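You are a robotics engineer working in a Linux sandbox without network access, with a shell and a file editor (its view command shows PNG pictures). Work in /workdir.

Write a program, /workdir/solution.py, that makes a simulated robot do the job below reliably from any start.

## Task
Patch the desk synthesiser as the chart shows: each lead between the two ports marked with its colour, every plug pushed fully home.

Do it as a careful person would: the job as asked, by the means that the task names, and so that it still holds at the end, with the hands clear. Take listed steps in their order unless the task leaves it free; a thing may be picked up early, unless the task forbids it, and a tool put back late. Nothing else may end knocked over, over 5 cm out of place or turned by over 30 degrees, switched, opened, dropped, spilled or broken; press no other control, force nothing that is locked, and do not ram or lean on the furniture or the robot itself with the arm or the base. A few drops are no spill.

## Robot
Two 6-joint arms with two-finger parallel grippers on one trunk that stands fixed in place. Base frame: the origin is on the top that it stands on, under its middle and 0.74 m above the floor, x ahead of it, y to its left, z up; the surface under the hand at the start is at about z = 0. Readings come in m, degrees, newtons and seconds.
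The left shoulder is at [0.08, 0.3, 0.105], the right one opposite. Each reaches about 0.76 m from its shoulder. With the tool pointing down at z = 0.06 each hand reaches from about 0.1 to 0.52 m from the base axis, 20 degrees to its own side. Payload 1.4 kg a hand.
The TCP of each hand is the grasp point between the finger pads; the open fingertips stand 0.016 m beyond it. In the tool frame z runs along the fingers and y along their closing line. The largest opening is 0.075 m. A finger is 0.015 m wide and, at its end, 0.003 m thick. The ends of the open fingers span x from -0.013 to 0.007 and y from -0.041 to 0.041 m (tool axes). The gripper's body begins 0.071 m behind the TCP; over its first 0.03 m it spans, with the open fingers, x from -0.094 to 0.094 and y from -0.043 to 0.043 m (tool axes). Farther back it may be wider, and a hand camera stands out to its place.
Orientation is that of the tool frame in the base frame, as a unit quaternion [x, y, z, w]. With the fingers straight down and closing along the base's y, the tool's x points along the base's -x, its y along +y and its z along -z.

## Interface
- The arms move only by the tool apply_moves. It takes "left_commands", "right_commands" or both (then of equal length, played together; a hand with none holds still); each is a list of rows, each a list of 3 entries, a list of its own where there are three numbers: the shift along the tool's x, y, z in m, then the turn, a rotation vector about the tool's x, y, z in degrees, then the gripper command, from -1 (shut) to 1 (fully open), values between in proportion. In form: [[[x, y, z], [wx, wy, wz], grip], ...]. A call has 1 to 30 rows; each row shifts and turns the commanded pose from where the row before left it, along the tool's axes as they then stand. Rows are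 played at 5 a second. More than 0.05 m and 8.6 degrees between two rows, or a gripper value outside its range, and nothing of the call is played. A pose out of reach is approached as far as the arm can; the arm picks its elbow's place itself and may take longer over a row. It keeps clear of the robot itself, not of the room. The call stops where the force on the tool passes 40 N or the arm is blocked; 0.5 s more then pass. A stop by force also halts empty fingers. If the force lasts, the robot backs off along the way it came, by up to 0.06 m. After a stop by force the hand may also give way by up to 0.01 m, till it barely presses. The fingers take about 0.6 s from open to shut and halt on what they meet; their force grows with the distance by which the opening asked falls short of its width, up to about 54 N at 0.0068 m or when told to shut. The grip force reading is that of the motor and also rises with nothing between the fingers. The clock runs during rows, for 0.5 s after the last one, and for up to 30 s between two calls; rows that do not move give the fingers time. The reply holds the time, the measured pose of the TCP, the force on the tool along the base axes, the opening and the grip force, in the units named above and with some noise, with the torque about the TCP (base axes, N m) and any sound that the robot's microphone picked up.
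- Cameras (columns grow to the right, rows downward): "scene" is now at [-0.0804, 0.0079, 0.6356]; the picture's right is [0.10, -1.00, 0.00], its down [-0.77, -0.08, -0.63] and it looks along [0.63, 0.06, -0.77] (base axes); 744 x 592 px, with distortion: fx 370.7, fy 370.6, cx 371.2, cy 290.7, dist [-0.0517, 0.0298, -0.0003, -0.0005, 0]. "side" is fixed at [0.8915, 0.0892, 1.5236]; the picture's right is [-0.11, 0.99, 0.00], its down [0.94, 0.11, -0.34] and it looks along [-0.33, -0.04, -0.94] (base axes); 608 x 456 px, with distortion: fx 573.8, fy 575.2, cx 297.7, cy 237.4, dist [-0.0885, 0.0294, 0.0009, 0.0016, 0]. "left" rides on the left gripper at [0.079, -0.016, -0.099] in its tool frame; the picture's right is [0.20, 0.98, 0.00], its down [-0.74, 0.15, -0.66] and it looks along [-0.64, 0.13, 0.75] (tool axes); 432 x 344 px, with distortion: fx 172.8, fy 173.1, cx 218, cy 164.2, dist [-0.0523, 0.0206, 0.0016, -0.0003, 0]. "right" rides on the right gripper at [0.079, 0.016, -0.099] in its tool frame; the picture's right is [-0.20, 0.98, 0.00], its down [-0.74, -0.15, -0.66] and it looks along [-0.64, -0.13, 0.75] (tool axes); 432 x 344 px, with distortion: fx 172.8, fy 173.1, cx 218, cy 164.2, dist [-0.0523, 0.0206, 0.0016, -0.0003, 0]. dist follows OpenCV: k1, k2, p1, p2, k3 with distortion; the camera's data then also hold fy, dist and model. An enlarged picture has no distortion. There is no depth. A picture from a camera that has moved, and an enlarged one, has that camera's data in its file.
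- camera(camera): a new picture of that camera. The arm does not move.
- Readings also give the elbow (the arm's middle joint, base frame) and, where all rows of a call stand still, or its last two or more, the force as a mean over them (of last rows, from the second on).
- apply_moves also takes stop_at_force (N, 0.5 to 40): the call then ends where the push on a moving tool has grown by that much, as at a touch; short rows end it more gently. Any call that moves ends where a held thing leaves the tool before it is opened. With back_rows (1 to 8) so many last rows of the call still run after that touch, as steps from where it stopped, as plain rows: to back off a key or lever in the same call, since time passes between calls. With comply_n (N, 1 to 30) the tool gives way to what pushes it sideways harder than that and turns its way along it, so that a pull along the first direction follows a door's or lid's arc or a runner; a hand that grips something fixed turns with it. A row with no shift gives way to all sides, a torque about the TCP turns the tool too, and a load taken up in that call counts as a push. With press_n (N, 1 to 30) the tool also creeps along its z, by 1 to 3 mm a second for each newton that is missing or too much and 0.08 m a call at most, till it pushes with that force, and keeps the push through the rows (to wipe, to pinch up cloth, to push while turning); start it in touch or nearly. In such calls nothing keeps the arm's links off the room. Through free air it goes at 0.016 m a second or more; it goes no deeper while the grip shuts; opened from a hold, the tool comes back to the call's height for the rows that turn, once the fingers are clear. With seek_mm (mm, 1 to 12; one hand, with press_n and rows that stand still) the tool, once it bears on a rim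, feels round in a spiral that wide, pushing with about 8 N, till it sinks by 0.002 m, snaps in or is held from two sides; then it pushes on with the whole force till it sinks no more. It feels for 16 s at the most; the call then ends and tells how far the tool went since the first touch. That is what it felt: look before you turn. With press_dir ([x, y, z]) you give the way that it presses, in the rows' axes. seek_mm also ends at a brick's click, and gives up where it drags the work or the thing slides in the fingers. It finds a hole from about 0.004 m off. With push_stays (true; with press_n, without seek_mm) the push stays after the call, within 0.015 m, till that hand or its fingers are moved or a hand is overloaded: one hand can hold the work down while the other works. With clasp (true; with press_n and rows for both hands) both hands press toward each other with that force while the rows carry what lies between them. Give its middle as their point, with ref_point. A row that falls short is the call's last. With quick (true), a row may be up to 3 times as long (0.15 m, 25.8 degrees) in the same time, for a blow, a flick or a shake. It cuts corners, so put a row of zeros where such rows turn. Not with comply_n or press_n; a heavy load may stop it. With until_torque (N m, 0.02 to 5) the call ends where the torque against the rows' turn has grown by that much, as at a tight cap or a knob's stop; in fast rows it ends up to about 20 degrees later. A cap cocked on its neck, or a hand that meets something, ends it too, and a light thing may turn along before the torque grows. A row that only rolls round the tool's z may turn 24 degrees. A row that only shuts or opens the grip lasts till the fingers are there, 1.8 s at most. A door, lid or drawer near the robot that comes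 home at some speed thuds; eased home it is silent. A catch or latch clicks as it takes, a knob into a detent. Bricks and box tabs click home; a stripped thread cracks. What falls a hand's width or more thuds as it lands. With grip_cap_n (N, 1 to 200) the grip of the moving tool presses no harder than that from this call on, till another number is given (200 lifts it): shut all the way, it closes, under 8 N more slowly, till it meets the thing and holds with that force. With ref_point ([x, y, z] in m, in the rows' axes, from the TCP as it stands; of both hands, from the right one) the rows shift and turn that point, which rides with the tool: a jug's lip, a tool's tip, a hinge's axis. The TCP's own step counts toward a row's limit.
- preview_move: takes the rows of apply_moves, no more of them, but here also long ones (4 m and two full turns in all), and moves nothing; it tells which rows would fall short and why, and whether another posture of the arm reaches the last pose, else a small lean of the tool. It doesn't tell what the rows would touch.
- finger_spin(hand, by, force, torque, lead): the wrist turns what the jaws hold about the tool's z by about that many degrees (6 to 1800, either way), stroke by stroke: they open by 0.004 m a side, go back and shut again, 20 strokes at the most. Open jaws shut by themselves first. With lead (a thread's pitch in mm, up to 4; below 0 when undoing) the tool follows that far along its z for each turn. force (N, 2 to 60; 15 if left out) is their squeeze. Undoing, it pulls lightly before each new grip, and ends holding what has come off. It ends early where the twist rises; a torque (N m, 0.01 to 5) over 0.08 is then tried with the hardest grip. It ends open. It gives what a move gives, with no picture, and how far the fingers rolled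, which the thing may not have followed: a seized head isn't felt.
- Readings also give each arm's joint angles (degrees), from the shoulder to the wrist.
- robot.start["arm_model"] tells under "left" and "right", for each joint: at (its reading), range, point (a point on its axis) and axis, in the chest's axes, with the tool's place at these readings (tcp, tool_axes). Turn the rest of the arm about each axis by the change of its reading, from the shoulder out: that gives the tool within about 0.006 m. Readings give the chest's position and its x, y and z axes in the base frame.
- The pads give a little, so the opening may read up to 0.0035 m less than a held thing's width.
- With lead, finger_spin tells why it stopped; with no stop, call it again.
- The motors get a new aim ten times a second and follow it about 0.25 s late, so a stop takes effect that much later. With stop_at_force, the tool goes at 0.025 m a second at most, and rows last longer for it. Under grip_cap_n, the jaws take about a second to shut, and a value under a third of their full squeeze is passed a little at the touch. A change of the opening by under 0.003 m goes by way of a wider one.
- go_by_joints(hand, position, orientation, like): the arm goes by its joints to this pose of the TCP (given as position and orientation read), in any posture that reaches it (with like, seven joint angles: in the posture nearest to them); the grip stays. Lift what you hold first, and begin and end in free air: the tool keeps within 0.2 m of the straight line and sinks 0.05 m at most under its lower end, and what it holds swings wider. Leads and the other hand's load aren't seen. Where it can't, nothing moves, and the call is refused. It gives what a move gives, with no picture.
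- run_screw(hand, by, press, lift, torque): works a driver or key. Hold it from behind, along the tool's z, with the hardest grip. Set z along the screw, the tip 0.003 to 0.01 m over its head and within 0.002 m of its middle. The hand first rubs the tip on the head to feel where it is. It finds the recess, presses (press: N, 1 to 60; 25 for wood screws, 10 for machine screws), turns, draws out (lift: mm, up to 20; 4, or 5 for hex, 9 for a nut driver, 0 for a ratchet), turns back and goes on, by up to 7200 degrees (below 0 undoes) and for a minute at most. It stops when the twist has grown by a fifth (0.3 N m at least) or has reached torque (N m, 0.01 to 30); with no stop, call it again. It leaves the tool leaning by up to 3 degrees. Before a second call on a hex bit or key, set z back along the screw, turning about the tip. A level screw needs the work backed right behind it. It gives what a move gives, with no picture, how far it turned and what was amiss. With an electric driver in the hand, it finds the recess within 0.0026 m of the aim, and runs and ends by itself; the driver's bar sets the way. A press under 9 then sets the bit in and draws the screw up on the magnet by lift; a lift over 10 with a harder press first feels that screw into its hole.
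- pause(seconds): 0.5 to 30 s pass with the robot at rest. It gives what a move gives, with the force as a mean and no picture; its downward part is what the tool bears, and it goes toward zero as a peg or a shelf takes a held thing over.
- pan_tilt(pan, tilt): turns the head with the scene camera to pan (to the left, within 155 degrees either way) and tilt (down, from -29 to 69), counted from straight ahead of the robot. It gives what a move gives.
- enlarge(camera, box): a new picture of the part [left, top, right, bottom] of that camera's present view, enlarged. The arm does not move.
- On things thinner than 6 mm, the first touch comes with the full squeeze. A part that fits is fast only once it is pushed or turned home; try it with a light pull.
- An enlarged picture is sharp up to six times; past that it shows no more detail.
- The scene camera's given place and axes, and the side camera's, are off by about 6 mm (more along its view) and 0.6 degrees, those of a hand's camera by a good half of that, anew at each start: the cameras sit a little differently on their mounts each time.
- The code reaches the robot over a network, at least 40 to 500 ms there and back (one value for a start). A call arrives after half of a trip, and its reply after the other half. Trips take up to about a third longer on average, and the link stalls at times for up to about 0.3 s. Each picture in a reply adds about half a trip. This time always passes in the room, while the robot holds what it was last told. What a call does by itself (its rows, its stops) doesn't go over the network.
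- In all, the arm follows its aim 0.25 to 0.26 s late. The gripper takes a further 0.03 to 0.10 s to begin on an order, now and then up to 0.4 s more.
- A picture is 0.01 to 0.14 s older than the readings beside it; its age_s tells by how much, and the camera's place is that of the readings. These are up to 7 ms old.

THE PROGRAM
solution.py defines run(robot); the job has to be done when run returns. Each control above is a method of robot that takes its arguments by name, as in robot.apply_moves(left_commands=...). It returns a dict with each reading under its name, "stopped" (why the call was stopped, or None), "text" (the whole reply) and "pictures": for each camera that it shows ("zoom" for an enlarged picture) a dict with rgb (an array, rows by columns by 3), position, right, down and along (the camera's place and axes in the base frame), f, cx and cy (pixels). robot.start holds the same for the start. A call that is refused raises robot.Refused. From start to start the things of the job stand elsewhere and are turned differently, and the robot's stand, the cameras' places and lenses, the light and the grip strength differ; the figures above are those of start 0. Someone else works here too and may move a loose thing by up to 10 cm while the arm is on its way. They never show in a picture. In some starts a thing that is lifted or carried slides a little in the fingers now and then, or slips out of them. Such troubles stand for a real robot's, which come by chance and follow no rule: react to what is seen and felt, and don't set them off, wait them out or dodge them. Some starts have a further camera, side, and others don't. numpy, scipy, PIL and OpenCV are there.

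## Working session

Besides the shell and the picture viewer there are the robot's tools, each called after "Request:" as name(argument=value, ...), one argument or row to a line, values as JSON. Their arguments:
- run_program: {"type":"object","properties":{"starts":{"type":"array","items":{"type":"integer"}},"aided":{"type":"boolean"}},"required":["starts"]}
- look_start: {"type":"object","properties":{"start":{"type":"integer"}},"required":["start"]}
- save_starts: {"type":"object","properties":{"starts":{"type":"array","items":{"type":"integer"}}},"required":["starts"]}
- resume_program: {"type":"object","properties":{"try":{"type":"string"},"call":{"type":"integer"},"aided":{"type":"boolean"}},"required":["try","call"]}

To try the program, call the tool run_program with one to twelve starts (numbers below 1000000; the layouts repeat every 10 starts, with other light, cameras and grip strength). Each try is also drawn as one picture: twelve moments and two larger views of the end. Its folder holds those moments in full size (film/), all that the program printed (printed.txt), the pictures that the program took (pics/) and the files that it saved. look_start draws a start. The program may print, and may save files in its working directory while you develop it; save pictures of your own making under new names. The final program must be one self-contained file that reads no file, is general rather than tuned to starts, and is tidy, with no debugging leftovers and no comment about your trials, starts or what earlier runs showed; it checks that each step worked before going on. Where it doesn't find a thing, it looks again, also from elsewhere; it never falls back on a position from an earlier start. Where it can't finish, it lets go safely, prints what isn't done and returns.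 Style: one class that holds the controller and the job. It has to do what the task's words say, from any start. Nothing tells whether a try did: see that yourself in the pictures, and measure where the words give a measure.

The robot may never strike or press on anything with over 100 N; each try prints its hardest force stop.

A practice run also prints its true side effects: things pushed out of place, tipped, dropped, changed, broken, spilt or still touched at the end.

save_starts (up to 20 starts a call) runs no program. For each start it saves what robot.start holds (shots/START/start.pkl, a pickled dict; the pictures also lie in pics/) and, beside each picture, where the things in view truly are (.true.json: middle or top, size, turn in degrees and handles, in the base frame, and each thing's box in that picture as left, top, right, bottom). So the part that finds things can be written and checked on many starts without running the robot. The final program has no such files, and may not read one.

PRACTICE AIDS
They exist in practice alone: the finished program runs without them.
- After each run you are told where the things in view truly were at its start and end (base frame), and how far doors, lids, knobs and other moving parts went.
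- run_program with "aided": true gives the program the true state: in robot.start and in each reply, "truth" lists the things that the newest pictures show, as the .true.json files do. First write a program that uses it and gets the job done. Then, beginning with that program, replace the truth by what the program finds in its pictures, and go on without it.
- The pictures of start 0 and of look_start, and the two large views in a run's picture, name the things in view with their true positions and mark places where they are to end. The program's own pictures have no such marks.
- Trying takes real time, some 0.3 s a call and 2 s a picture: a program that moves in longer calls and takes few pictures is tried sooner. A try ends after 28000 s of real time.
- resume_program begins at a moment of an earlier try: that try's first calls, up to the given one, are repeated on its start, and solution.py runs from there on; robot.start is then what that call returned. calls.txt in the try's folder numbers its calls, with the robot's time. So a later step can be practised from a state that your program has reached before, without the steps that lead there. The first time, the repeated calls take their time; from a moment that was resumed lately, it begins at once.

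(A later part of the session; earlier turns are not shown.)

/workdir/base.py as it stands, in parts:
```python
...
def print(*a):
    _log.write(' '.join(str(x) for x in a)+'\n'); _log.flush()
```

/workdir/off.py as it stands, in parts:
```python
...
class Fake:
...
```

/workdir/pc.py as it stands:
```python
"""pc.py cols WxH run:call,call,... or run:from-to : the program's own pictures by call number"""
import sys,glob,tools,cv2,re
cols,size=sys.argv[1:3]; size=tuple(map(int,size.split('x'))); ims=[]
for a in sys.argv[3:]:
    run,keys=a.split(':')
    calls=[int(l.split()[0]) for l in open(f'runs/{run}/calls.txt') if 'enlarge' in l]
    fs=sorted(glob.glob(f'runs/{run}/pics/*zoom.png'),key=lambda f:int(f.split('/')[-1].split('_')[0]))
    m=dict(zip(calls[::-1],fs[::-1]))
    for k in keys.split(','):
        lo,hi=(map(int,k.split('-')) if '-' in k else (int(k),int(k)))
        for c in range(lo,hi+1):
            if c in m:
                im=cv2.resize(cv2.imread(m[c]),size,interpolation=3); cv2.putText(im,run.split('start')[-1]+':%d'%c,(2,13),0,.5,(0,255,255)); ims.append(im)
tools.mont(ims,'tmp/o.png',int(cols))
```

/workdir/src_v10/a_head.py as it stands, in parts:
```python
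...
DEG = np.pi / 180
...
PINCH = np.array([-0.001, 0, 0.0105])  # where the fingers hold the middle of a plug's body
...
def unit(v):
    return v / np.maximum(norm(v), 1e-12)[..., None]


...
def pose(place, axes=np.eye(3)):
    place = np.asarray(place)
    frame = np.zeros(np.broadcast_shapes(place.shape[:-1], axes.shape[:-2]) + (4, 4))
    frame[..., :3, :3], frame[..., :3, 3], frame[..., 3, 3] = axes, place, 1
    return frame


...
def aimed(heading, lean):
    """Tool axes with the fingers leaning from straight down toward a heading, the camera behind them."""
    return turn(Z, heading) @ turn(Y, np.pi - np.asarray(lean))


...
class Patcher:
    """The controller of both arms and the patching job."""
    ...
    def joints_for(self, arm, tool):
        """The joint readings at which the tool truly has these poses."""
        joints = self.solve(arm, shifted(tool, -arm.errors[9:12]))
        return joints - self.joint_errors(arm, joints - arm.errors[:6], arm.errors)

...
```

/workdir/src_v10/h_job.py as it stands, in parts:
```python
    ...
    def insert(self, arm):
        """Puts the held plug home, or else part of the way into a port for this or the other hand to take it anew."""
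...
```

```bash
cd /workdir; for r in 039_start101 039_start111 040_start7731 040_start512347 040_start20771; do echo $r; grep pause runs/$r/calls.txt | awk '{printf "%s ", $1} END{print ""}'; done; sed -n 420,456p solution.py; sed -n 1219,1298p solution.py; cat mk.sh; cat x1.py | head -80
```

```text
039_start101
62 68 71 74 82 239 259 265 268 276 279 286 412 423 606 610 616 619 622 629 636 639 642 645 648 651 654 657 660 663 668 925 931 934 937 940 943 946 949 956 1157 1163 1166 1169 
039_start111
61 67 70 73 263 283 294 413 419 422 609 613 619 626 629 636 647 650 653 656 659 662 665 668 673 810 816 819 822 825 828 844 848 854 857 860 1057 1068 
040_start7731
62 68 71 253 273 279 282 289 292 445 451 454 671 677 680 683 691 698 705 715 736 862 868 871 874 1088 
040_start512347
61 67 70 73 238 244 247 378 384 387 390 570 581 588 720 739 745 748 751 754 908 914 917 920 928 
040_start20771
64 70 73 76 79 272 292 298 301 308 452 458 461 464 647 653 656 659 922 928 931 934 1141 1147 1150 1153 
        return (gaps - balls[:, 3]).min(-1)

    def chart_distance(self, points):
        return box_distance(into(self.chart, points), [-0.307, -0.21, -0.004], [0, 0.21, 0])

    def brush(self, arm, joints):
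        """How far the upper arm or the forearm, which are deeper than wide, would reach into the chart."""
        links = self.chain(arm, joints + arm.errors[:6])[1] + (arm.errors + self.other(arm).errors)[9:12] / 2
        shares, depth = np.linspace(0, 1, 14)[:, None], 0.014 * unit(links[..., 1:2, :] - links[..., :1, :])
        points = np.concatenate([links[..., i:i + 1, :] * (1 - shares) + links[..., i + 1:i + 2, :] * shares
                                 + side * depth for i, side in ((1, 1), (1, -1), (2, -1))], -2)
        radii = np.tile(0.029 + 0.08 * (shares[:, 0] - 0.45) ** 2, 3)
        return np.maximum(radii - self.chart_distance(points), 0).max(-1)

    def loops(self, skip=None):
        """The two ends of each cable that stands in the panel."""
        return [np.array([plug.point, plug.mate.point]) + TAIL * Z for plug in self.plugs[::2]
                if None not in (plug.port, plug.mate.port) and not (skip and plug.colour == skip.colour)]

    def tangle(self, tools, skip=None):
        """How deep the hand would reach into the room that the loops on the panel may take up."""
        hooks = HOOKS @ np.swapaxes(tools[..., :3, :3], -1, -2) + tools[..., None, :3, 3]
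        return sum(np.maximum(CABLE + 0.06 - norm(hooks[..., None, :] - ends).sum(-1), 0) @ [0.15, 0.1, 0.25]
                   for ends in self.loops(skip))

    def span(self, arm, tools):
        """How far the held plug's tail would be from that of its mate, if that one is held or plugged in."""
        def tails(arm, tools):
            return (tools @ np.append(arm.grasp.point - (TAIL + 0.015) * arm.grasp.axis, 1))[..., :3]

        other = self.other(arm)
        if arm.held and other.held:
            return norm(tails(arm, tools) - tails(other, self.tool(other)))
        if arm.held and arm.held.mate.port is not None:
            return norm(tails(arm, tools) - arm.held.mate.point - (TAIL + 0.015) * Z)
        return np.zeros(tools.shape[:-2])

    def close_views(self, arm, target, radius=0.05):
        return [self.look(camera, target, radius) for camera in (arm.hand, "scene")]

    def refit(self, views, plug):
        """Fits a loose plug anew in close views, near where it was thought to be."""
        def place(tries):
            axes = unit(axis + tries[:, 3:])
            return middle + tries[:, :3] + axes * BODY / 2, axes

        middle, axis, middles = self.middle(plug), plug.axis, []
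        for view, spread in zip(views, ((0.005, 0.15), (0.003, 0.04))):
            point, axis = self.scatter_fit([view], plug.colour, place, np.repeat(spread, 3))
            middle = point - axis * BODY / 2
            middles.append(middle)
        fit = self.edge_fit(views, plug.colour, point, axis, (), middles[0] - middle, 0.002)
        return self.rested(views, plug.colour, fit, 0.002)

    def seek_hanging(self, views, plug, spot, kink):
        """Looks for a plug that hangs near the spot, up to kink off the plumb.

        The head's view gives lines of sight, and both views are then searched along them.
        """
        def best_tilts(view):
            axes = turn(unit((spot - view.frame[:3, 3]) * [1, 1, 0]), np.arange(-kink, kink + DEG, 8 * DEG)) @ -Z
            scores = np.array([self.hanging_scores(view, plug.colour, points, axis, 0.0025) for axis in axes])
            return scores.max(0), axes[scores.argmax(0)]

        points = spot + grid([0], np.arange(-0.14, 0.14, 0.003), np.arange(-0.07, 0.13, 0.006))[0]
        scores = best_tilts(views[1])[0]
        scores *= 1 + (scores == maximum_filter(scores, 7))
        points = points.reshape(-1, 3)[np.argsort(-scores.ravel())[:12], None] + np.arange(-2, 3)[:, None] * 0.008 * Z
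        points = points + np.arange(-0.09, 0.09, 0.0035)[:, None, None, None] * unit(points - views[1].frame[:3, 3])
        points = points[points[..., 2] > spot[2] - 0.03]
        (near, near_axes), (far, far_axes) = map(best_tilts, views)
        best = np.argmax(near * far)
        slopes = [axis / -axis[2] for axis in (near_axes[best], far_axes[best])]
        plug.point, plug.axis = points[best], unit(sum(slopes) + Z)
        return near[best] > 0.08 and far[best] > 0.04

    def spot_hanging(self, views, plug):
        """Fits a hanging plug anew near where it was; gives nothing if the hand's camera does not show it there."""
        hand, head = views
        eye = head.frame[:3, 3]
        places = plug.point + 0.0015 * grid([0], np.arange(-14, 15), np.arange(-13, 14))[0]
        covered = self.hidden(head, self.outline(places[::2, ::2], plug.axis, eye)[0]).repeat(2, 0).repeat(2, 1)[1:, 1:]
        far = np.where(covered, 0.45, self.plug_scores(head, plug.colour, places, plug.axis, 0.0011)).mean(-1)
        about = maximum_filter(far, 3)
        likely = about >= np.percentile(about, 80)
        depths = 0.0018 * np.arange(-12, 13)[:, None] * unit(plug.point - eye)
        points = (places[likely] + depths[:, None]).reshape(-1, 3)
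        near = self.hanging_scores(hand, plug.colour, points, plug.axis, 0.0014)
        best = np.argmax(near * self.held_scores(hand, plug.colour, points, plug.axis)
                         * np.tile(about[likely], len(depths)) ** 8
                         * np.exp(-(norm(points - plug.point) / 0.018) ** 2))
        places = places + depths[best // likely.sum()]
        other = places.reshape(-1, 3)[np.argmax(far * np.exp(-(norm(places - points[best]) / 0.012) ** 2))]
        ties = [(station, Y, other[1] + station * plug.axis[1], 0.0007) for station in (SHAFT, -BODY)]
        if near[best] > 0.015:
            return self.edge_fit(views, plug.colour, other, plug.axis, ties, points[best] - other, 0.002)

    def gauge(self, plug):
        """How far the plug's shoulder stands above its port, and how well it shows there: 0 if the port is empty."""
        view = self.look("scene", self.hole(plug.port) + 0.02 * Z, 0.08)
        if self.register(view) < 2 and self.panel_moved():
            view = self.look("scene", self.hole(plug.port) + 0.02 * Z, 0.08)
        heights = np.arange(-0.002, SHAFT - 0.005, 0.00025)
        scores = self.plug_scores(view, plug.colour, self.hole(plug.port) + heights[:, None] * Z, -Z, 0.0007)
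        scores = np.delete(scores, np.r_[SHAFT_SIDES, TIP], 1).mean(1)
        empty = (norm(self.match_marks(view, self.synth, 0.002, 0.8)[0] - PORTS[plug.port]) < 0.001).any()
        return heights[scores.argmax()], 0 if empty else scores.max()

    def inspect(self, plug):
        """Checks by sight that a plug stands in its port, and how deep; a poor view does not gainsay its snap."""
        height, score = self.gauge(plug)
        if score < (0.01 if plug.home else 0.12):
            plug.point, plug.port, plug.home = None, None, False
        elif not plug.home or score > 0.33 and height > 0.003:
            plug.point = self.hole(plug.port) + height * Z
            plug.home = plug.port == plug.goal and score > 0.33 and height < 0.001

#!/bin/bash
cd /workdir; cat src/[a-z]_*.py dev.py $1 > solution.py; python3 -m py_compile solution.py && echo built
def run(robot):
  try:
    _fails[1]=9
    P=Patcher(_Spy(robot))
    _wrap('prepare',lambda self,r:(save(self,'prep'),log('synth',self.synth[:3,3],self.synth[1,0]/DEG,[a.errors[9:11] for a in self.arms.values()])))
    snapping('catch','hand_over','enter','let_go')
    _limit[0]=4700
    P.work()
    log('all' if all(p.home for p in P.plugs) else 'not done',_stamp(P))
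  except Exception: log(_tb.format_exc())
```

```bash
cd /workdir; python3 pc.py 8 195x160 039_start101:607-690; sed -n 600,700p runs/039_start101/calls.txt | awk '{printf "%s:%s ", $1,substr($4,1,2)} END{print ""}'; cat dev.py | cut -c1-210
```

```text
600:ap 601:ap 602:ap 603:ap 604:ap 605:ap 606:pa 607:en 608:en 609:ap 610:pa 611:en 612:en 613:ap 614:en 615:en 616:pa 617:en 618:en 619:pa 620:en 621:en 622:pa 623:en 624:en 625:ap 626:ap 627:en 628:en 629:pa 630:en 631:en 632:ap 633:ap 634:en 635:en 636:pa 637:en 638:en 639:pa 640:en 641:en 642:pa 643:en 644:en 645:pa 646:en 647:en 648:pa 649:en 650:en 651:pa 652:en 653:en 654:pa 655:en 656:en 657:pa 658:en 659:en 660:pa 661:en 662:en 663:pa 664:ap 665:ap 666:ap 667:ap 668:pa 669:en 670:en 671:ap 672:en 673:en 674:ap 675:ap 676:ap 677:en 678:en 679:ap 680:en 681:en 682:ap 683:ap 684:ap 685:en 686:en 687:ap 688:en 689:ap 690:en 691:en 692:ap 693:en 694:en 695:ap 696:ap 697:ap 698:ap 699:ap 700:ap 


import pickle as _pk, time as _time, os as _os, traceback as _tb
np.set_printoptions(precision=4,suppress=True,linewidth=250)
_log=open('log.txt','w'); _t0=_time.time()
def log(*a):
    _log.write(' '.join(str(x) for x in a)+'\n'); _log.flush()
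_limit=[1e9]
class _Spy:
    def __init__(s,r): s.r=r; s.start=r.start; s.Refused=r.Refused; s.n=0; s.truth=None
    def __getattr__(s,k):
        def f(**kw):
            if _time.time()-_t0>_limit[0]: raise RuntimeError('late')
            out=getattr(s.r,k)(**kw); s.n+=1
            if out.get('truth'): s.truth=out['truth']
            if k=='apply_moves':
                extra=[l for l in out['text'].split('\n') if l.strip() and not l.startswith(('left_','right_','chest','head','time','stops so far')) and 'allow a turn' not in l]
                if extra: log('      TEXT',s.n,extra)
            return out
        return f
def _truth(self,colour,near=None):
    t=[x for x in self.robot.truth or [] if x['name']==colour+' patch plug']
    if near is not None: t=sorted(t,key=lambda x:norm(np.array(x['centre'])-near))[:1]
    return [(list(map(float,x['centre'])),x.get('tilt')) for x in t]
def _wrap(name,after=None,before=None):
    f=getattr(Patcher,name,None)
    if f is None: return
    def g(self,*a,**k):
        if before: before(self,*a,**k)
        r=f(self,*a,**k)
        if after: after(self,r,*a,**k)
        return r
    setattr(Patcher,name,g)
def _short(x):
    if isinstance(x,list): return x[0].colour
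    if hasattr(x,'hand'): return x.hand
    if hasattr(x,'mate'): return f'{x.colour}@{x.point} ax {None if x.axis is None else x.axis.round(2)} port {x.port}'
    if isinstance(x,float): return round(x/DEG)
    return x
def _stamp(self): return '[#%d t%.0f r%.0f]'%(self.robot.n,self.reading['time'],_time.time()-_t0)
for _n in ('calibrate','study_chart','enter','seat','push','survey','hand_over','set_down','let_go','take','advance','hang','catch','hover','line_up','insert'):
    _wrap(_n,before=lambda self,*a,_n=_n,**k: log(_stamp(self),_n,*map(_short,a)))
def _looked(self,v,*a): v.n=self.robot.n; v.sig=int((v.rgb*255).round().astype(int).sum())
_wrap('look',_looked)
_wrap('register',lambda self,r,v,*a: log('      reg',v.n,r,(1000*((v.frame-v.f0)@[0,0,.125,1])[:3]).round(1)),lambda self,v,*a: setattr(v,'f0',v.frame))
_wrap('read_chart',lambda self,r,v: (log('chart',v.n,r,self.wanted,None if self.chart is None else (self.chart[:3,3],self.chart[0,1]/DEG)),_dump(self,'chart',[v],None)))
_os.makedirs('fits',exist_ok=True)
def _state(self): return {k:v for k,v in self.__dict__.items() if k not in('robot','reading','lenses','marks','troubles')}
def _dump(self,kind,views,args):
    vs=[SimpleNamespace(**{k:x for k,x in v.__dict__.items() if k not in('rgb','layers')}) for v in views]
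    _dump.k=getattr(_dump,'k',0)+1
    _pk.dump((kind,vs,args,self.robot.truth,_state(self)),open('fits/%04d_%s_%d.pkl'%(self.robot.n,kind,_dump.k),'wb'))
def _fit(f): return f'c {f.point-0.004*f.axis} ax {f.axis.round(2)} tilt {np.degrees(np.arccos(-f.axis[2])):.0f} dr {(f.drift*1000).round(1)} sc {f.body:.2f} {f.shaft:.2f}'
_depth=[0]
def _edge(self,f,views,colour,point,axis,ties=(),*a,**k):
    if not _depth[0]:
        log('      fit',[v.n for v in views],_fit(f),_truth(self,colour,f.point)); _dump(self,'fit',views,(colour,point,axis,ties,[f]))
_wrap('edge_fit',_edge)
def _spotted(self,f,view,colour,resting):
    _depth[0]=0; log('      ray',view.n,colour,_fit(f),_truth(self,colour,f.point)); _dump(self,'ray',[view],(colour,resting,[f]))
_wrap('fit_on_ray',_spotted,lambda *a: _depth.__setitem__(0,1))
def _refitted(self,f,views,plug):
    _depth[0]=0; log('      refit',[v.n for v in views],_fit(f),_truth(self,plug.colour,f.point)); _dump(self,'refit',views,(plug,[f]))
_wrap('refit',_refitted,lambda *a: _depth.__setitem__(0,1))
_wrap('plan',lambda self,r,plug: log('    plan',_short(plug),'goal',plug.goal,'->',r.arm.hand,'slant %.0f angle %.0f cost %.1f'%(r.slant/DEG,r.angle/DEG,r.cost)))
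_wrap('gauge',lambda self,r,plug: log('    gauge',self.robot.n,plug.colour,plug.port,plug.home,'h %.1f sc %.2f'%(r[0]*1000,r[1]),_truth(self,plug.colour,plug.point)))
_wrap('bear',lambda self,r,arm,goal,F: log('        bear',self.robot.n,F,'tip',(1000*(self.tip(arm)-PANEL_Z*Z)).round(1),'F',self.reading[arm.hand+'_ft_force']))
_wrap('sight_held',lambda self,r,arm,*a: log('      held',(1000*self.middle(arm.grasp)).round(1),'slant %.1f skew %.1f'%(np.arctan2(arm.grasp.axis[0],arm.grasp.axis[2])/DEG,arm.grasp.axis[1]/DEG),'' if not a el
def _steered(self,r,arm,now,goal,*a):
    T=self.tool(arm); h=arm.hand
    log('        steer',self.robot.n,(1000*(goal-now)[:3,3]).round(1),'moved',(1000*(T-self._was)[:3,3]).round(1),'lag',((self.solve(arm,arm.command)-self.joints(arm))/DEG).round(1),'F',self.reading[h+'_ft_forc
_wrap('steer',_steered,lambda self,arm,*a: setattr(self,'_was',self.tool(arm)))
_wrap('set_fingers',lambda self,r,arm,*a,**k: log('      fingers',self.robot.n,a,self.opening(arm),self.reading[arm.hand+'_grasp_force']))
def save(self,name):
    d=dict(self.__dict__); d.pop('robot'); d.pop('troubles'); _pk.dump(d,open(f'state_{name}.pkl','wb')); log(_stamp(self),'SAVED',name)
def restore(robot,path):
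    P=Patcher.__new__(Patcher); P.__dict__.update(_pk.load(open(path,'rb'))); P.robot=_Spy(robot); P.troubles=(Setback,robot.Refused)
    return upgrade(P)
Patcher.note=lambda self,s: log(_stamp(self),'SETBACK',s)
def _snap(self,*a):
    _snap.k=getattr(_snap,'k',0)+1; save(self,'%d'%self.robot.n)
_wrap('advance',before=_snap)

_os.makedirs('snaps',exist_ok=True)
def snap(self,tag,at=None,r=0.2):
    v=self.look('scene',self.synth[:3,3]+0.12*Z if at is None else at,r)
    cv2.imwrite('snaps/%04d_%s.jpg'%(self.robot.n,tag),(v.rgb[...,::-1]*255).astype('u1'))
def snapping(*names):
    for n in names: _wrap(n,lambda self,*a,n=n,**k: snap(self,n))
_wrap('dip',lambda self,r,*a: log('      dip',r))
_wrap('travel',lambda self,r,arm,goal: log('        travel',self.robot.n,arm.hand,(goal/DEG).round(),'span %.3f'%self.span(arm,self.tool(arm)),'open',self.opening(arm)))
def _hung(self,f,views,plug):
    _depth[0]=0; arm=self.arms[views[0].camera]; colour,spot=plug.colour,plug.point
    if not f: log('      hanging',[v.n for v in views],None); return
    log('      hanging',[v.n for v in views],_fit(f),_truth(self,colour,f.point),'off',(1000*(self.middle(f)+f.drift*[1,0,1]-out_of(self.tool(arm),PINCH))*[1,-arm.side,1]).round()); _dump(self,'hang',views,(col
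_wrap('spot_hanging',_hung,lambda *a: _depth.__setitem__(0,1))
_fails=[0,2]
def _note(self,s):
    log(_stamp(self),'SETBACK',s); snap(self,'setback'); _fails[0]+=1
    if _fails[0]>=_fails[1]: raise RuntimeError('enough')
Patcher.note=_note
_wrap('glide',lambda self,r,arm,*a: log('        glide',self.robot.n,arm.hand[0],'z %.0f'%(1000*self.tool(arm)[2,3]),'lag',((self.solve(arm,arm.command)-self.solve(arm,self.read_pose(arm)))/DEG).round(1),'F',se
_wrap('seek_hanging',lambda self,r,views,plug,spot,kink: (log('      seek',[v.n for v in views],r,(1000*(plug.point-spot)).round(),plug.axis.round(2),_truth(self,plug.colour,plug.point)),_dump(self,'seek',views
for _n in ('regrip','stir','lift','rise'):
    _wrap(_n,before=lambda self,*a,_n=_n,**k: log(_stamp(self),_n,a[0].hand))
def upgrade(P):
    for p in P.plugs: p.__dict__.setdefault('pushes',0); p.__dict__.setdefault('draws',[])
    if not hasattr(P,'crowding'):
        P.crowding=np.zeros(15)
        for a in P.arms.values(): a.errors[6:9]-=SAG
    for a in P.arms.values():
        if hasattr(a,'grasp'): a.grasp.__dict__.setdefault('entries',[]); a.grasp.__dict__.setdefault('offers',0); a.grasp.__dict__.setdefault('source',None)
    return P
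_wrap('panel_moved',lambda self,r,*a: (log(_stamp(self),'MOVED',(1000*(self.synth-self.mat)[:2,3]).round(),'%.1f'%((self.synth-self.mat)[1,0]/DEG)),snap(self,'moved')) if r else 0)
_wrap('watch_loops',lambda self,r,v: log('    crowding',(25*self.crowding).round(1)))
_wrap('learn_errors',lambda self,r,arm,v,least: log('      learn',arm.hand,r,len(arm.sightings)) if least<10 else 0)
```

View /workdir/tmp/o.png

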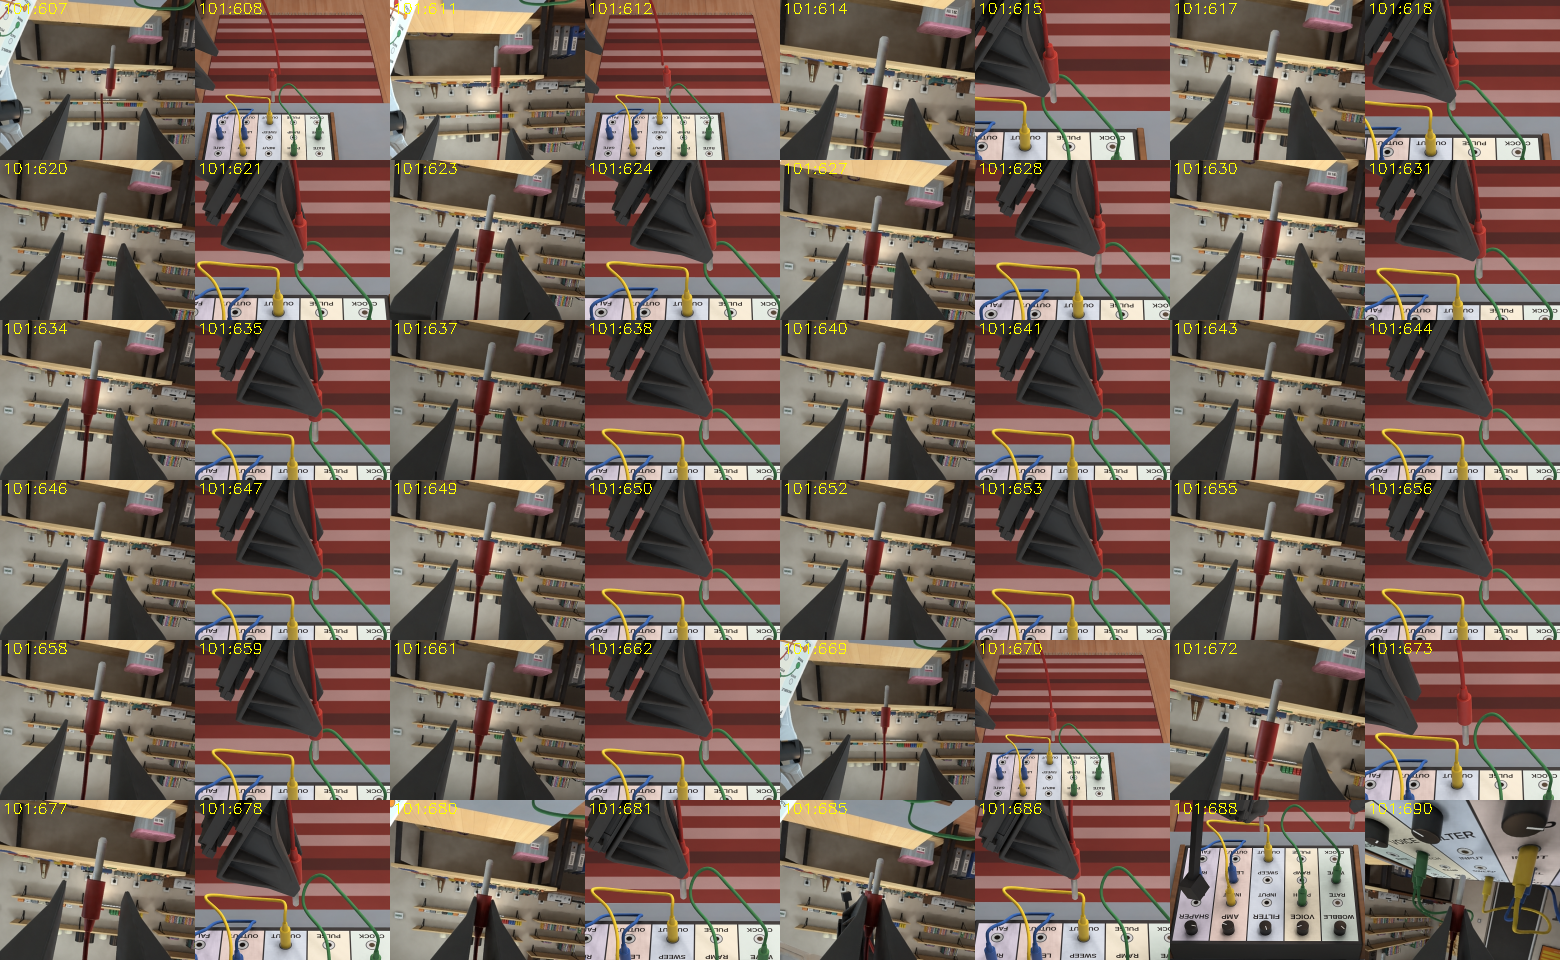

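```bash
cd /workdir; cat > tmp/r2.py <<'E'
import sys,re; sys.path.insert(0,'/workdir')
from off import *
f=Fake(0); f.Refused=KeyError; P=Patcher(f); arm=P.arms['left']
def J(p,axis,lean,arm=arm):
    along = aimed(-arm.side * 90 * DEG, lean*DEG)[:, 2]
    across = unit(np.cross(along, axis * [1, 0, 1]))
    axes = np.c_[np.cross(across, along), across, along]
    return P.joints_for(arm,pose(p-0.016*axis-axes@PINCH,axes))/DEG
for p in ([.385,0,.25],[.385,0.07,.25],[.385,0,.286],[.385,-.05,.25],[.42,0,.25],[.35,0,.25],[.385,0,.22]):
    for ax in (-.16,0,.16):
        print(p,ax,[tuple(J(np.array(p),unit(np.array([ax,0,-1])),l)[2:4].round()) for l in (46.5,52,58,65,72)])
E
python3 tmp/r2.py | sed 's/np.float64//g'; grep -h " seek " runs/038_*/log.txt | grep True | cut -c1-80 | awk 'NR%3==0'
```

```text
[0.385, 0, 0.25] -0.16 [((22.0), (98.0)), ((37.0), (87.0)), ((48.0), (77.0)), ((60.0), (64.0)), ((72.0), (49.0))]
[0.385, 0, 0.25] 0 [((28.0), (95.0)), ((41.0), (85.0)), ((52.0), (75.0)), ((63.0), (63.0)), ((74.0), (48.0))]
[0.385, 0, 0.25] 0.16 [((35.0), (92.0)), ((45.0), (83.0)), ((55.0), (74.0)), ((66.0), (61.0)), ((77.0), (46.0))]
[0.385, 0.07, 0.25] -0.16 [((32.0), (103.0)), ((42.0), (96.0)), ((50.0), (89.0)), ((60.0), (80.0)), ((69.0), (69.0))]
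[0.385, 0.07, 0.25] 0 [((37.0), (101.0)), ((46.0), (94.0)), ((54.0), (88.0)), ((62.0), (79.0)), ((71.0), (68.0))]
[0.385, 0.07, 0.25] 0.16 [((43.0), (98.0)), ((50.0), (93.0)), ((57.0), (86.0)), ((66.0), (77.0)), ((74.0), (66.0))]
[0.385, 0, 0.286] -0.16 [((-0.0), (112.0)), ((-0.0), (109.0)), ((31.0), (89.0)), ((47.0), (74.0)), ((61.0), (57.0))]
[0.385, 0, 0.286] 0 [((-0.0), (113.0)), ((16.0), (101.0)), ((35.0), (87.0)), ((50.0), (72.0)), ((63.0), (56.0))]
[0.385, 0, 0.286] 0.16 [((-0.0), (113.0)), ((25.0), (96.0)), ((40.0), (84.0)), ((54.0), (70.0)), ((66.0), (55.0))]
[0.385, -0.05, 0.25] -0.16 [((-0.0), (104.0)), ((27.0), (86.0)), ((42.0), (72.0)), ((56.0), (58.0)), ((69.0), (41.0))]
[0.385, -0.05, 0.25] 0 [((9.0), (99.0)), ((32.0), (83.0)), ((46.0), (71.0)), ((59.0), (56.0)), ((71.0), (40.0))]
[0.385, -0.05, 0.25] 0.16 [((22.0), (93.0)), ((37.0), (81.0)), ((50.0), (69.0)), ((62.0), (55.0)), ((74.0), (39.0))]
[0.42, 0, 0.25] -0.16 [((-0.0), (109.0)), ((12.0), (99.0)), ((33.0), (84.0)), ((48.0), (70.0)), ((61.0), (53.0))]
[0.42, 0, 0.25] 0 [((-0.0), (109.0)), ((22.0), (94.0)), ((38.0), (82.0)), ((52.0), (68.0)), ((64.0), (52.0))]
[0.42, 0, 0.25] 0.16 [((11.0), (104.0)), ((30.0), (91.0)), ((43.0), (79.0)), ((55.0), (66.0)), ((67.0), (51.0))]
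[0.35, 0, 0.25] -0.16 [((40.0), (90.0)), ((50.0), (81.0)), ((59.0), (72.0)), ((70.0), (59.0)), ((80.0), (45.0))]
[0.35, 0, 0.25] 0 [((43.0), (88.0)), ((53.0), (80.0)), ((62.0), (71.0)), ((72.0), (59.0)), ((82.0), (44.0))]
[0.35, 0, 0.25] 0.16 [((48.0), (86.0)), ((56.0), (78.0)), ((65.0), (69.0)), ((75.0), (57.0)), ((85.0), (43.0))]
[0.385, 0, 0.22] -0.16 [((40.0), (87.0)), ((50.0), (78.0)), ((59.0), (69.0)), ((69.0), (57.0)), ((79.0), (42.0))]
[0.385, 0, 0.22] 0 [((44.0), (85.0)), ((53.0), (77.0)), ((62.0), (67.0)), ((72.0), (55.0)), ((81.0), (41.0))]
[0.385, 0, 0.22] 0.16 [((49.0), (83.0)), ((57.0), (75.0)), ((65.0), (66.0)), ((75.0), (54.0)), ((84.0), (40.0))]
      seek [320, 321] True [-10. -11. -21.] [ 0. -0. -1.] [([0.357, 0.0, 0.246],
      seek [920, 921] True [  1. -11.  -5.] [ 0.14 -0.01 -0.99] [([0.387, 0.002,
      seek [65, 66] True [ 12. -36.   3.] [ 0.14 -0.   -0.99] [([0.409, -0.055, 
      seek [461, 462] True [12. 31. -3.] [-0. -0. -1.] [([0.401, 0.012, 0.25], 2
      seek [1069, 1070] True [  6. -30.   1.] [ 0.14 -0.   -0.99] []
      seek [255, 256] True [ 4. 16.  1.] [-0. -0. -1.] [([0.379, 0.03, 0.256], 4
      seek [733, 734] True [ 3. 34. -3.] [ 0.13  0.15 -0.98] [([0.382, 0.046, 0.
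      seek [69, 70] True [ 18. -17.  -7.] [ 0. -0. -1.] [([0.406, -0.012, 0.256]
      seek [650, 651] True [ 9. 17.  5.] [ 0.14  0.02 -0.99] [([0.412, 0.026, 0.
      seek [68, 69] True [ 12. -14.  -3.] [ 0. -0. -1.] [([0.385, 0.007, 0.252],
      seek [678, 679] True [ 6. 17.  1.] [-0. -0. -1.] [([0.391, 0.045, 0.257], 
      seek [942, 943] True [ 6. 29.  9.] [-0. -0. -1.] [([0.389, 0.054, 0.261], 
      seek [1300, 1301] True [  9. -23.   5.] [ 0. -0. -1.] []
      seek [253, 254] True [-23. -52.   5.] [-0.14 -0.13 -0.98] [([0.366, -0.086
      seek [793, 794] True [ -2. -11.   4.] [ 0. -0. -1.] [([0.392, -0.042, 0.25
      seek [66, 67] True [17. -4. -4.] [ 0. -0. -1.] [([0.383, 0.02, 0.254], 2)]
      seek [688, 689] True [29. 37.  0.] [ 0.14  0.   -0.99] [([0.402, 0.059, 0.
      seek [66, 67] True [ -2. -29.  12.] [ 0.14 -0.01 -0.99] [([0.408, -0.018, 
      seek [614, 615] True [ 9. 38. -3.] [ 0.13  0.14 -0.98] [([0.393, 0.051, 0.
      seek [1008, 1009] True [  4. -14.   3.] [ 0. -0. -1.] []
      seek [278, 279] True [-18. -35.  -5.] [ 0. -0. -1.] [([0.362, -0.002, 0.25
      seek [824, 825] True [ -2. -32.   8.] [ 0. -0. -1.] [([0.399, 0.002, 0.252
      seek [225, 226] True [ 3. 13. -7.] [-0. -0. -1.] [([0.386, 0.022, 0.249], 
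      seek [592, 593] True [ 3. 34. -1.] [-0. -0. -1.] [([0.389, 0.04, 0.251], 1
      seek [60, 61] True [  1. -26.  -1.] [ 0. -0. -1.] [([0.388, -0.053, 0.253]
      seek [457, 458] True [ 1. 28. -3.] [-0. -0. -1.] [([0.392, -0.003, 0.251],
      seek [1059, 1060] True [-10.  40.   0.] [ 0.01  0.14 -0.99] [([0.377, 0.00
      seek [235, 236] True [ 3. 19.  1.] [-0. -0. -1.] [([0.384, 0.037, 0.256], 
      seek [799, 800] True [  1. -14.  -3.] [ 0. -0. -1.] [([0.376, -0.003, 0.25
```

```bash
cd /workdir; python3 pc.py 5 310x250 040_start730459:783-832; sed -n 627,634p solution.py; sed -n 1001,1110p solution.py; sed -n 1623,1666p solution.py
```

```text
    def watch_loops(self, view):
        """Notes how much the loops of the finished leads are in the way round each port."""
        room = out_of(self.synth, PORTS[:, None]
                      + grid(*[np.linspace(-0.024, 0.024, 33)] * 2, [0, 0.03]).reshape(-1, 3))
        colours = [plug.colour for plug in self.plugs[::2] if plug.home and plug.mate.home and COLOURS[plug.colour]]
        cables = sum(sample(view, self.colour_map(view.rgb, colour), room).mean(1) for colour in colours)
        self.crowding = np.maximum(self.crowding, cables)

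    def upright(self, arm, tip, heading):
        """The tool pose that stands the held plug upright with its tip at a place."""
        grasp = arm.grasp
        axes = aimed(heading, self.slant(arm)) @ turn(unit(np.cross(grasp.axis, Y)), -grasp.axis[1])
        return pose(tip - axes @ (grasp.point + SHAFT * grasp.axis), axes)

    def awkwardness(self, arm, tools, skip):
        """A cost of tool poses for nearness to joint limits and to things; infinite if impossible."""
        joints = self.joints_for(arm, tools)
        raised = self.joints_for(arm, shifted(tools, 0.045 * Z))
        margin = np.minimum(np.minimum(joints, raised) - JOINT_LOW, JOINT_HIGH - np.maximum(joints, raised))
        margin = (margin * [1, 1, 0.4, 1, 1, 1]).min(-1)
        cost = np.full(margin.shape, np.inf)
        able = margin > 3 * DEG
        gap = self.clearance(arm, joints[able], 0.026, skip, working=True)
        brush = np.maximum(self.brush(arm, joints[able]), self.brush(arm, raised[able]))
        cost[able] = (2 * ramp(margin[able], 14 * DEG, 3 * DEG) ** 2 + 3 * ramp(gap, 0.014, 0.003) ** 2 + 1000 * brush
                      + 8 * self.tangle(tools[able], skip) + np.where((gap < 0.003) | (brush > 0.002), np.inf, 0))
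        return cost

    def pick_options(self, arm, plug):
        """For each slant, the cost and the approach angle of the best way to take the plug.

        A plug that is drawn out again to raise its mate is taken from a new side, so that the cable hangs another way.
        """
        standing = plug.axis[2] < -0.9
        reach = 180 if standing else 20 + 100 * plug.axis[2] ** 2
        angles = np.linspace(-reach, reach, 73 if standing else 11) * DEG
        tools = self.grasp_pose(plug.point, plug.axis, SLANTS[:, None], self.approaches(plug.axis, angles))
        cost = self.awkwardness(arm, tools, plug) + 20 * tools[..., 2, 1] ** 2
        if plug.port is not None and plug.mate.port is None:
            cost += sum(3 * ramp(np.cos(angles - angle), 0.3, 1) for angle in plug.draws)
        return cost.min(1), angles[cost.argmin(1)]

    def entry_cost(self, arm, tools, plug, port):
        """The cost of tool poses with the plug steady in a port, where the head camera has to see past the hand."""
        sight = unit((self.hole(port) - self.camera_frame("scene")[:3, 3])[:2])
        facing = unit(tools[..., :2, 2])
        cost = (self.awkwardness(arm, tools, plug) + 2 * (facing @ sight) ** 2
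                + np.where((facing[..., 1] * arm.side > 0) | (abs(facing @ sight) > 0.78), np.inf, 0))
        if port == plug.goal:
            cost += np.minimum(self.awkwardness(arm, shifted(tools, (STEADY - SHAFT) * Z), plug) / 2, 2.5)
        return cost

    def entry_options(self, arm, plug, port):
        """For each slant, the cost of the best way to start the plug into the port."""
        approaches = self.approaches(-Z, -arm.side * HEADINGS[HEADINGS > 0])
        tools = self.grasp_pose(self.hole(port) + (SHAFT - STEADY) * Z, -Z, SLANTS[STANDS, None], approaches)
        cost = np.full(len(SLANTS), np.inf)
        cost[STANDS] = self.entry_cost(arm, tools, plug, port).min(1) + 1.5 * abs(SLANTS[STANDS] - 40 * DEG)
        return cost

    def heading_costs(self, arm, port):
        """For each heading, the cost of putting the held plug into the port; failed tries count against it."""
        cost = self.entry_cost(arm, self.upright(arm, self.hole(port) - STEADY * Z, HEADINGS), arm.held, port)
        return cost + sum(2 + 2 * ramp(abs(HEADINGS - heading), 25 * DEG, 0)
                          for tried, heading in arm.grasp.entries if tried == port)

    def onward(self, arm, plug, port):
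        """The cost for this arm of taking the plug anew in a port and bringing it to its own one."""
        cost = (self.entry_options(arm, plug, port) + self.entry_options(arm, plug, plug.goal)).min()
        return cost + 3 * norm(PORTS[port] - PORTS[plug.goal]) + (1 if arm.held is plug else 3)

    def spare_ports(self, plug):
        """The free ports within reach of the plug's cable."""
        taken = {each.port for each in self.plugs} | {plug.goal, plug.mate.goal}
        anchors = PORTS[list({plug.mate.goal, plug.mate.port} - {None})]
        return [port for port in range(len(PORTS)) if port not in taken and norm(PORTS[port] - anchors).max() < SPAN]

    def port_for(self, arm):
        """The held plug's own port, or a spare one where it is to be taken anew, or none if its grip suits neither."""
        plug = arm.held
        costs = {port: min(self.onward(each, plug, port) for each in self.arms.values()) + 25 * self.crowding[port]
                 for port in self.spare_ports(plug)}
        costs = {port: self.heading_costs(arm, port).min() + costs.get(port, 0) for port in [plug.goal, *costs]}
        return min(costs, key=costs.get) if np.isfinite(min(costs.values())) else None

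    def usable(self, arm):
        """Whether the plug can be stood in some port as it is held; notes that port."""
        arm.grasp.port = self.port_for(arm) if len(arm.grasp.entries) < 3 and 0 < self.slant(arm) < 77 * DEG else None
        return arm.grasp.port is not None

    def allot(self, arm, plug):
        """Gives this arm's plug the port that lies more to its side, and the mate the other one."""
        plug.mate.goal, plug.goal = sorted(self.wanted[plug.colour])[::arm.side]

    def plan(self, plug):
        """The arm, slant and approach that are best for taking the plug and for what comes next."""
        plans = []
        for arm in self.arms.values():
            cost, angles = self.pick_options(arm, plug)
            if plug.mate.port is None:
                self.allot(arm, plug)
                cost += np.minimum(self.entry_options(arm, plug, plug.goal), np.where(STANDS, 4, 12))
            else:
                cost += self.entry_options(arm, plug, plug.goal)
            plans.append(SimpleNamespace(arm=arm, cost=cost.min(),
                                         slant=SLANTS[cost.argmin()], angle=angles[cost.argmin()]))
        best = min(plans, key=lambda plan: plan.cost)
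        if plug.mate.port is None:
            self.allot(best.arm, plug)
        return best

    def lead_order(self):
        """Leads between near ports first: their loops fall beyond the other ports. Left before right."""
        def rank(colour):
            first, second = PORTS[self.wanted[colour]]
            return norm(first - second) - 0.01 * (first + second)[1]

        return sorted(self.wanted, key=rank)
    def regrip(self, arm, hole):
        """Takes the plug anew as it stands, at a slant that suits its own port; says whether this hand has one."""
        plug = arm.held
        point = hole + (plug.point[2] - PANEL_Z) * Z
        tools = self.grasp_pose(point + 0.002 * Z, -Z, SLANTS, turn(Z, self.heading(arm)) @ X)
        cost = self.awkwardness(arm, tools, plug)
        if plug.port == plug.goal:
            cost += self.awkwardness(arm, shifted(tools, hole - point), plug) + 1.5 * abs(SLANTS - 40 * DEG)
        elif self.onward(arm, plug, plug.port) < self.onward(self.other(arm), plug, plug.port):
            cost += self.entry_options(arm, plug, plug.goal)
        else:
            return False
        if np.isinf(cost[STANDS].min()):
            return False
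        grasp = tools[STANDS][cost[STANDS].argmin()]
        arm.held = None
        self.set_fingers(arm, 0.022)
        self.glide(arm, grasp)
        self.settle(arm, grasp, 0.0015, 3)
        self.clench(arm, plug, point)
        return True

    def set_down(self, arm):
        """Lowers the held plug as far to the hand's own side as its lead allows, and lets it go."""
        spots = np.linspace(out_of(self.synth, 0.3 * arm.side * Y), self.tip(arm), 30)
        spots[:, 2] = self.ground(spots) + 0.06
        tools = pose(spots, aimed(-arm.side * 70 * DEG, 20 * DEG))
        tool = tools[np.argmax(self.span(arm, tools) < SPAN)]
        self.travel(arm, self.joints_near(arm, self.raised(arm, tool, 0, 0.35)))
        self.glide(arm, tool, 0.02)
        arm.held.point = None
        self.let_go(arm)

    def let_go(self, arm):
        """Opens the fingers, draws them up and back, off the plug and its cable, and rests the arm."""
        arm.held = None
        self.set_fingers(arm, np.clip(self.opening(arm), 0.024, 0.07))
        tool = self.tool(arm)
        if tool[2, 3] < 0.22:
            self.glide(arm, shifted(tool, 0.03 * Z - 0.015 * tool[:3, 2]))
            self.rise(arm, shifted(tool, (0.265 - tool[2, 3]) * Z - 0.015 * tool[:3, 2]))
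            self.glide(arm, shifted(self.tool(arm), -0.05 * tool[:3, 2]), 0.02)
        self.rest(arm)
```

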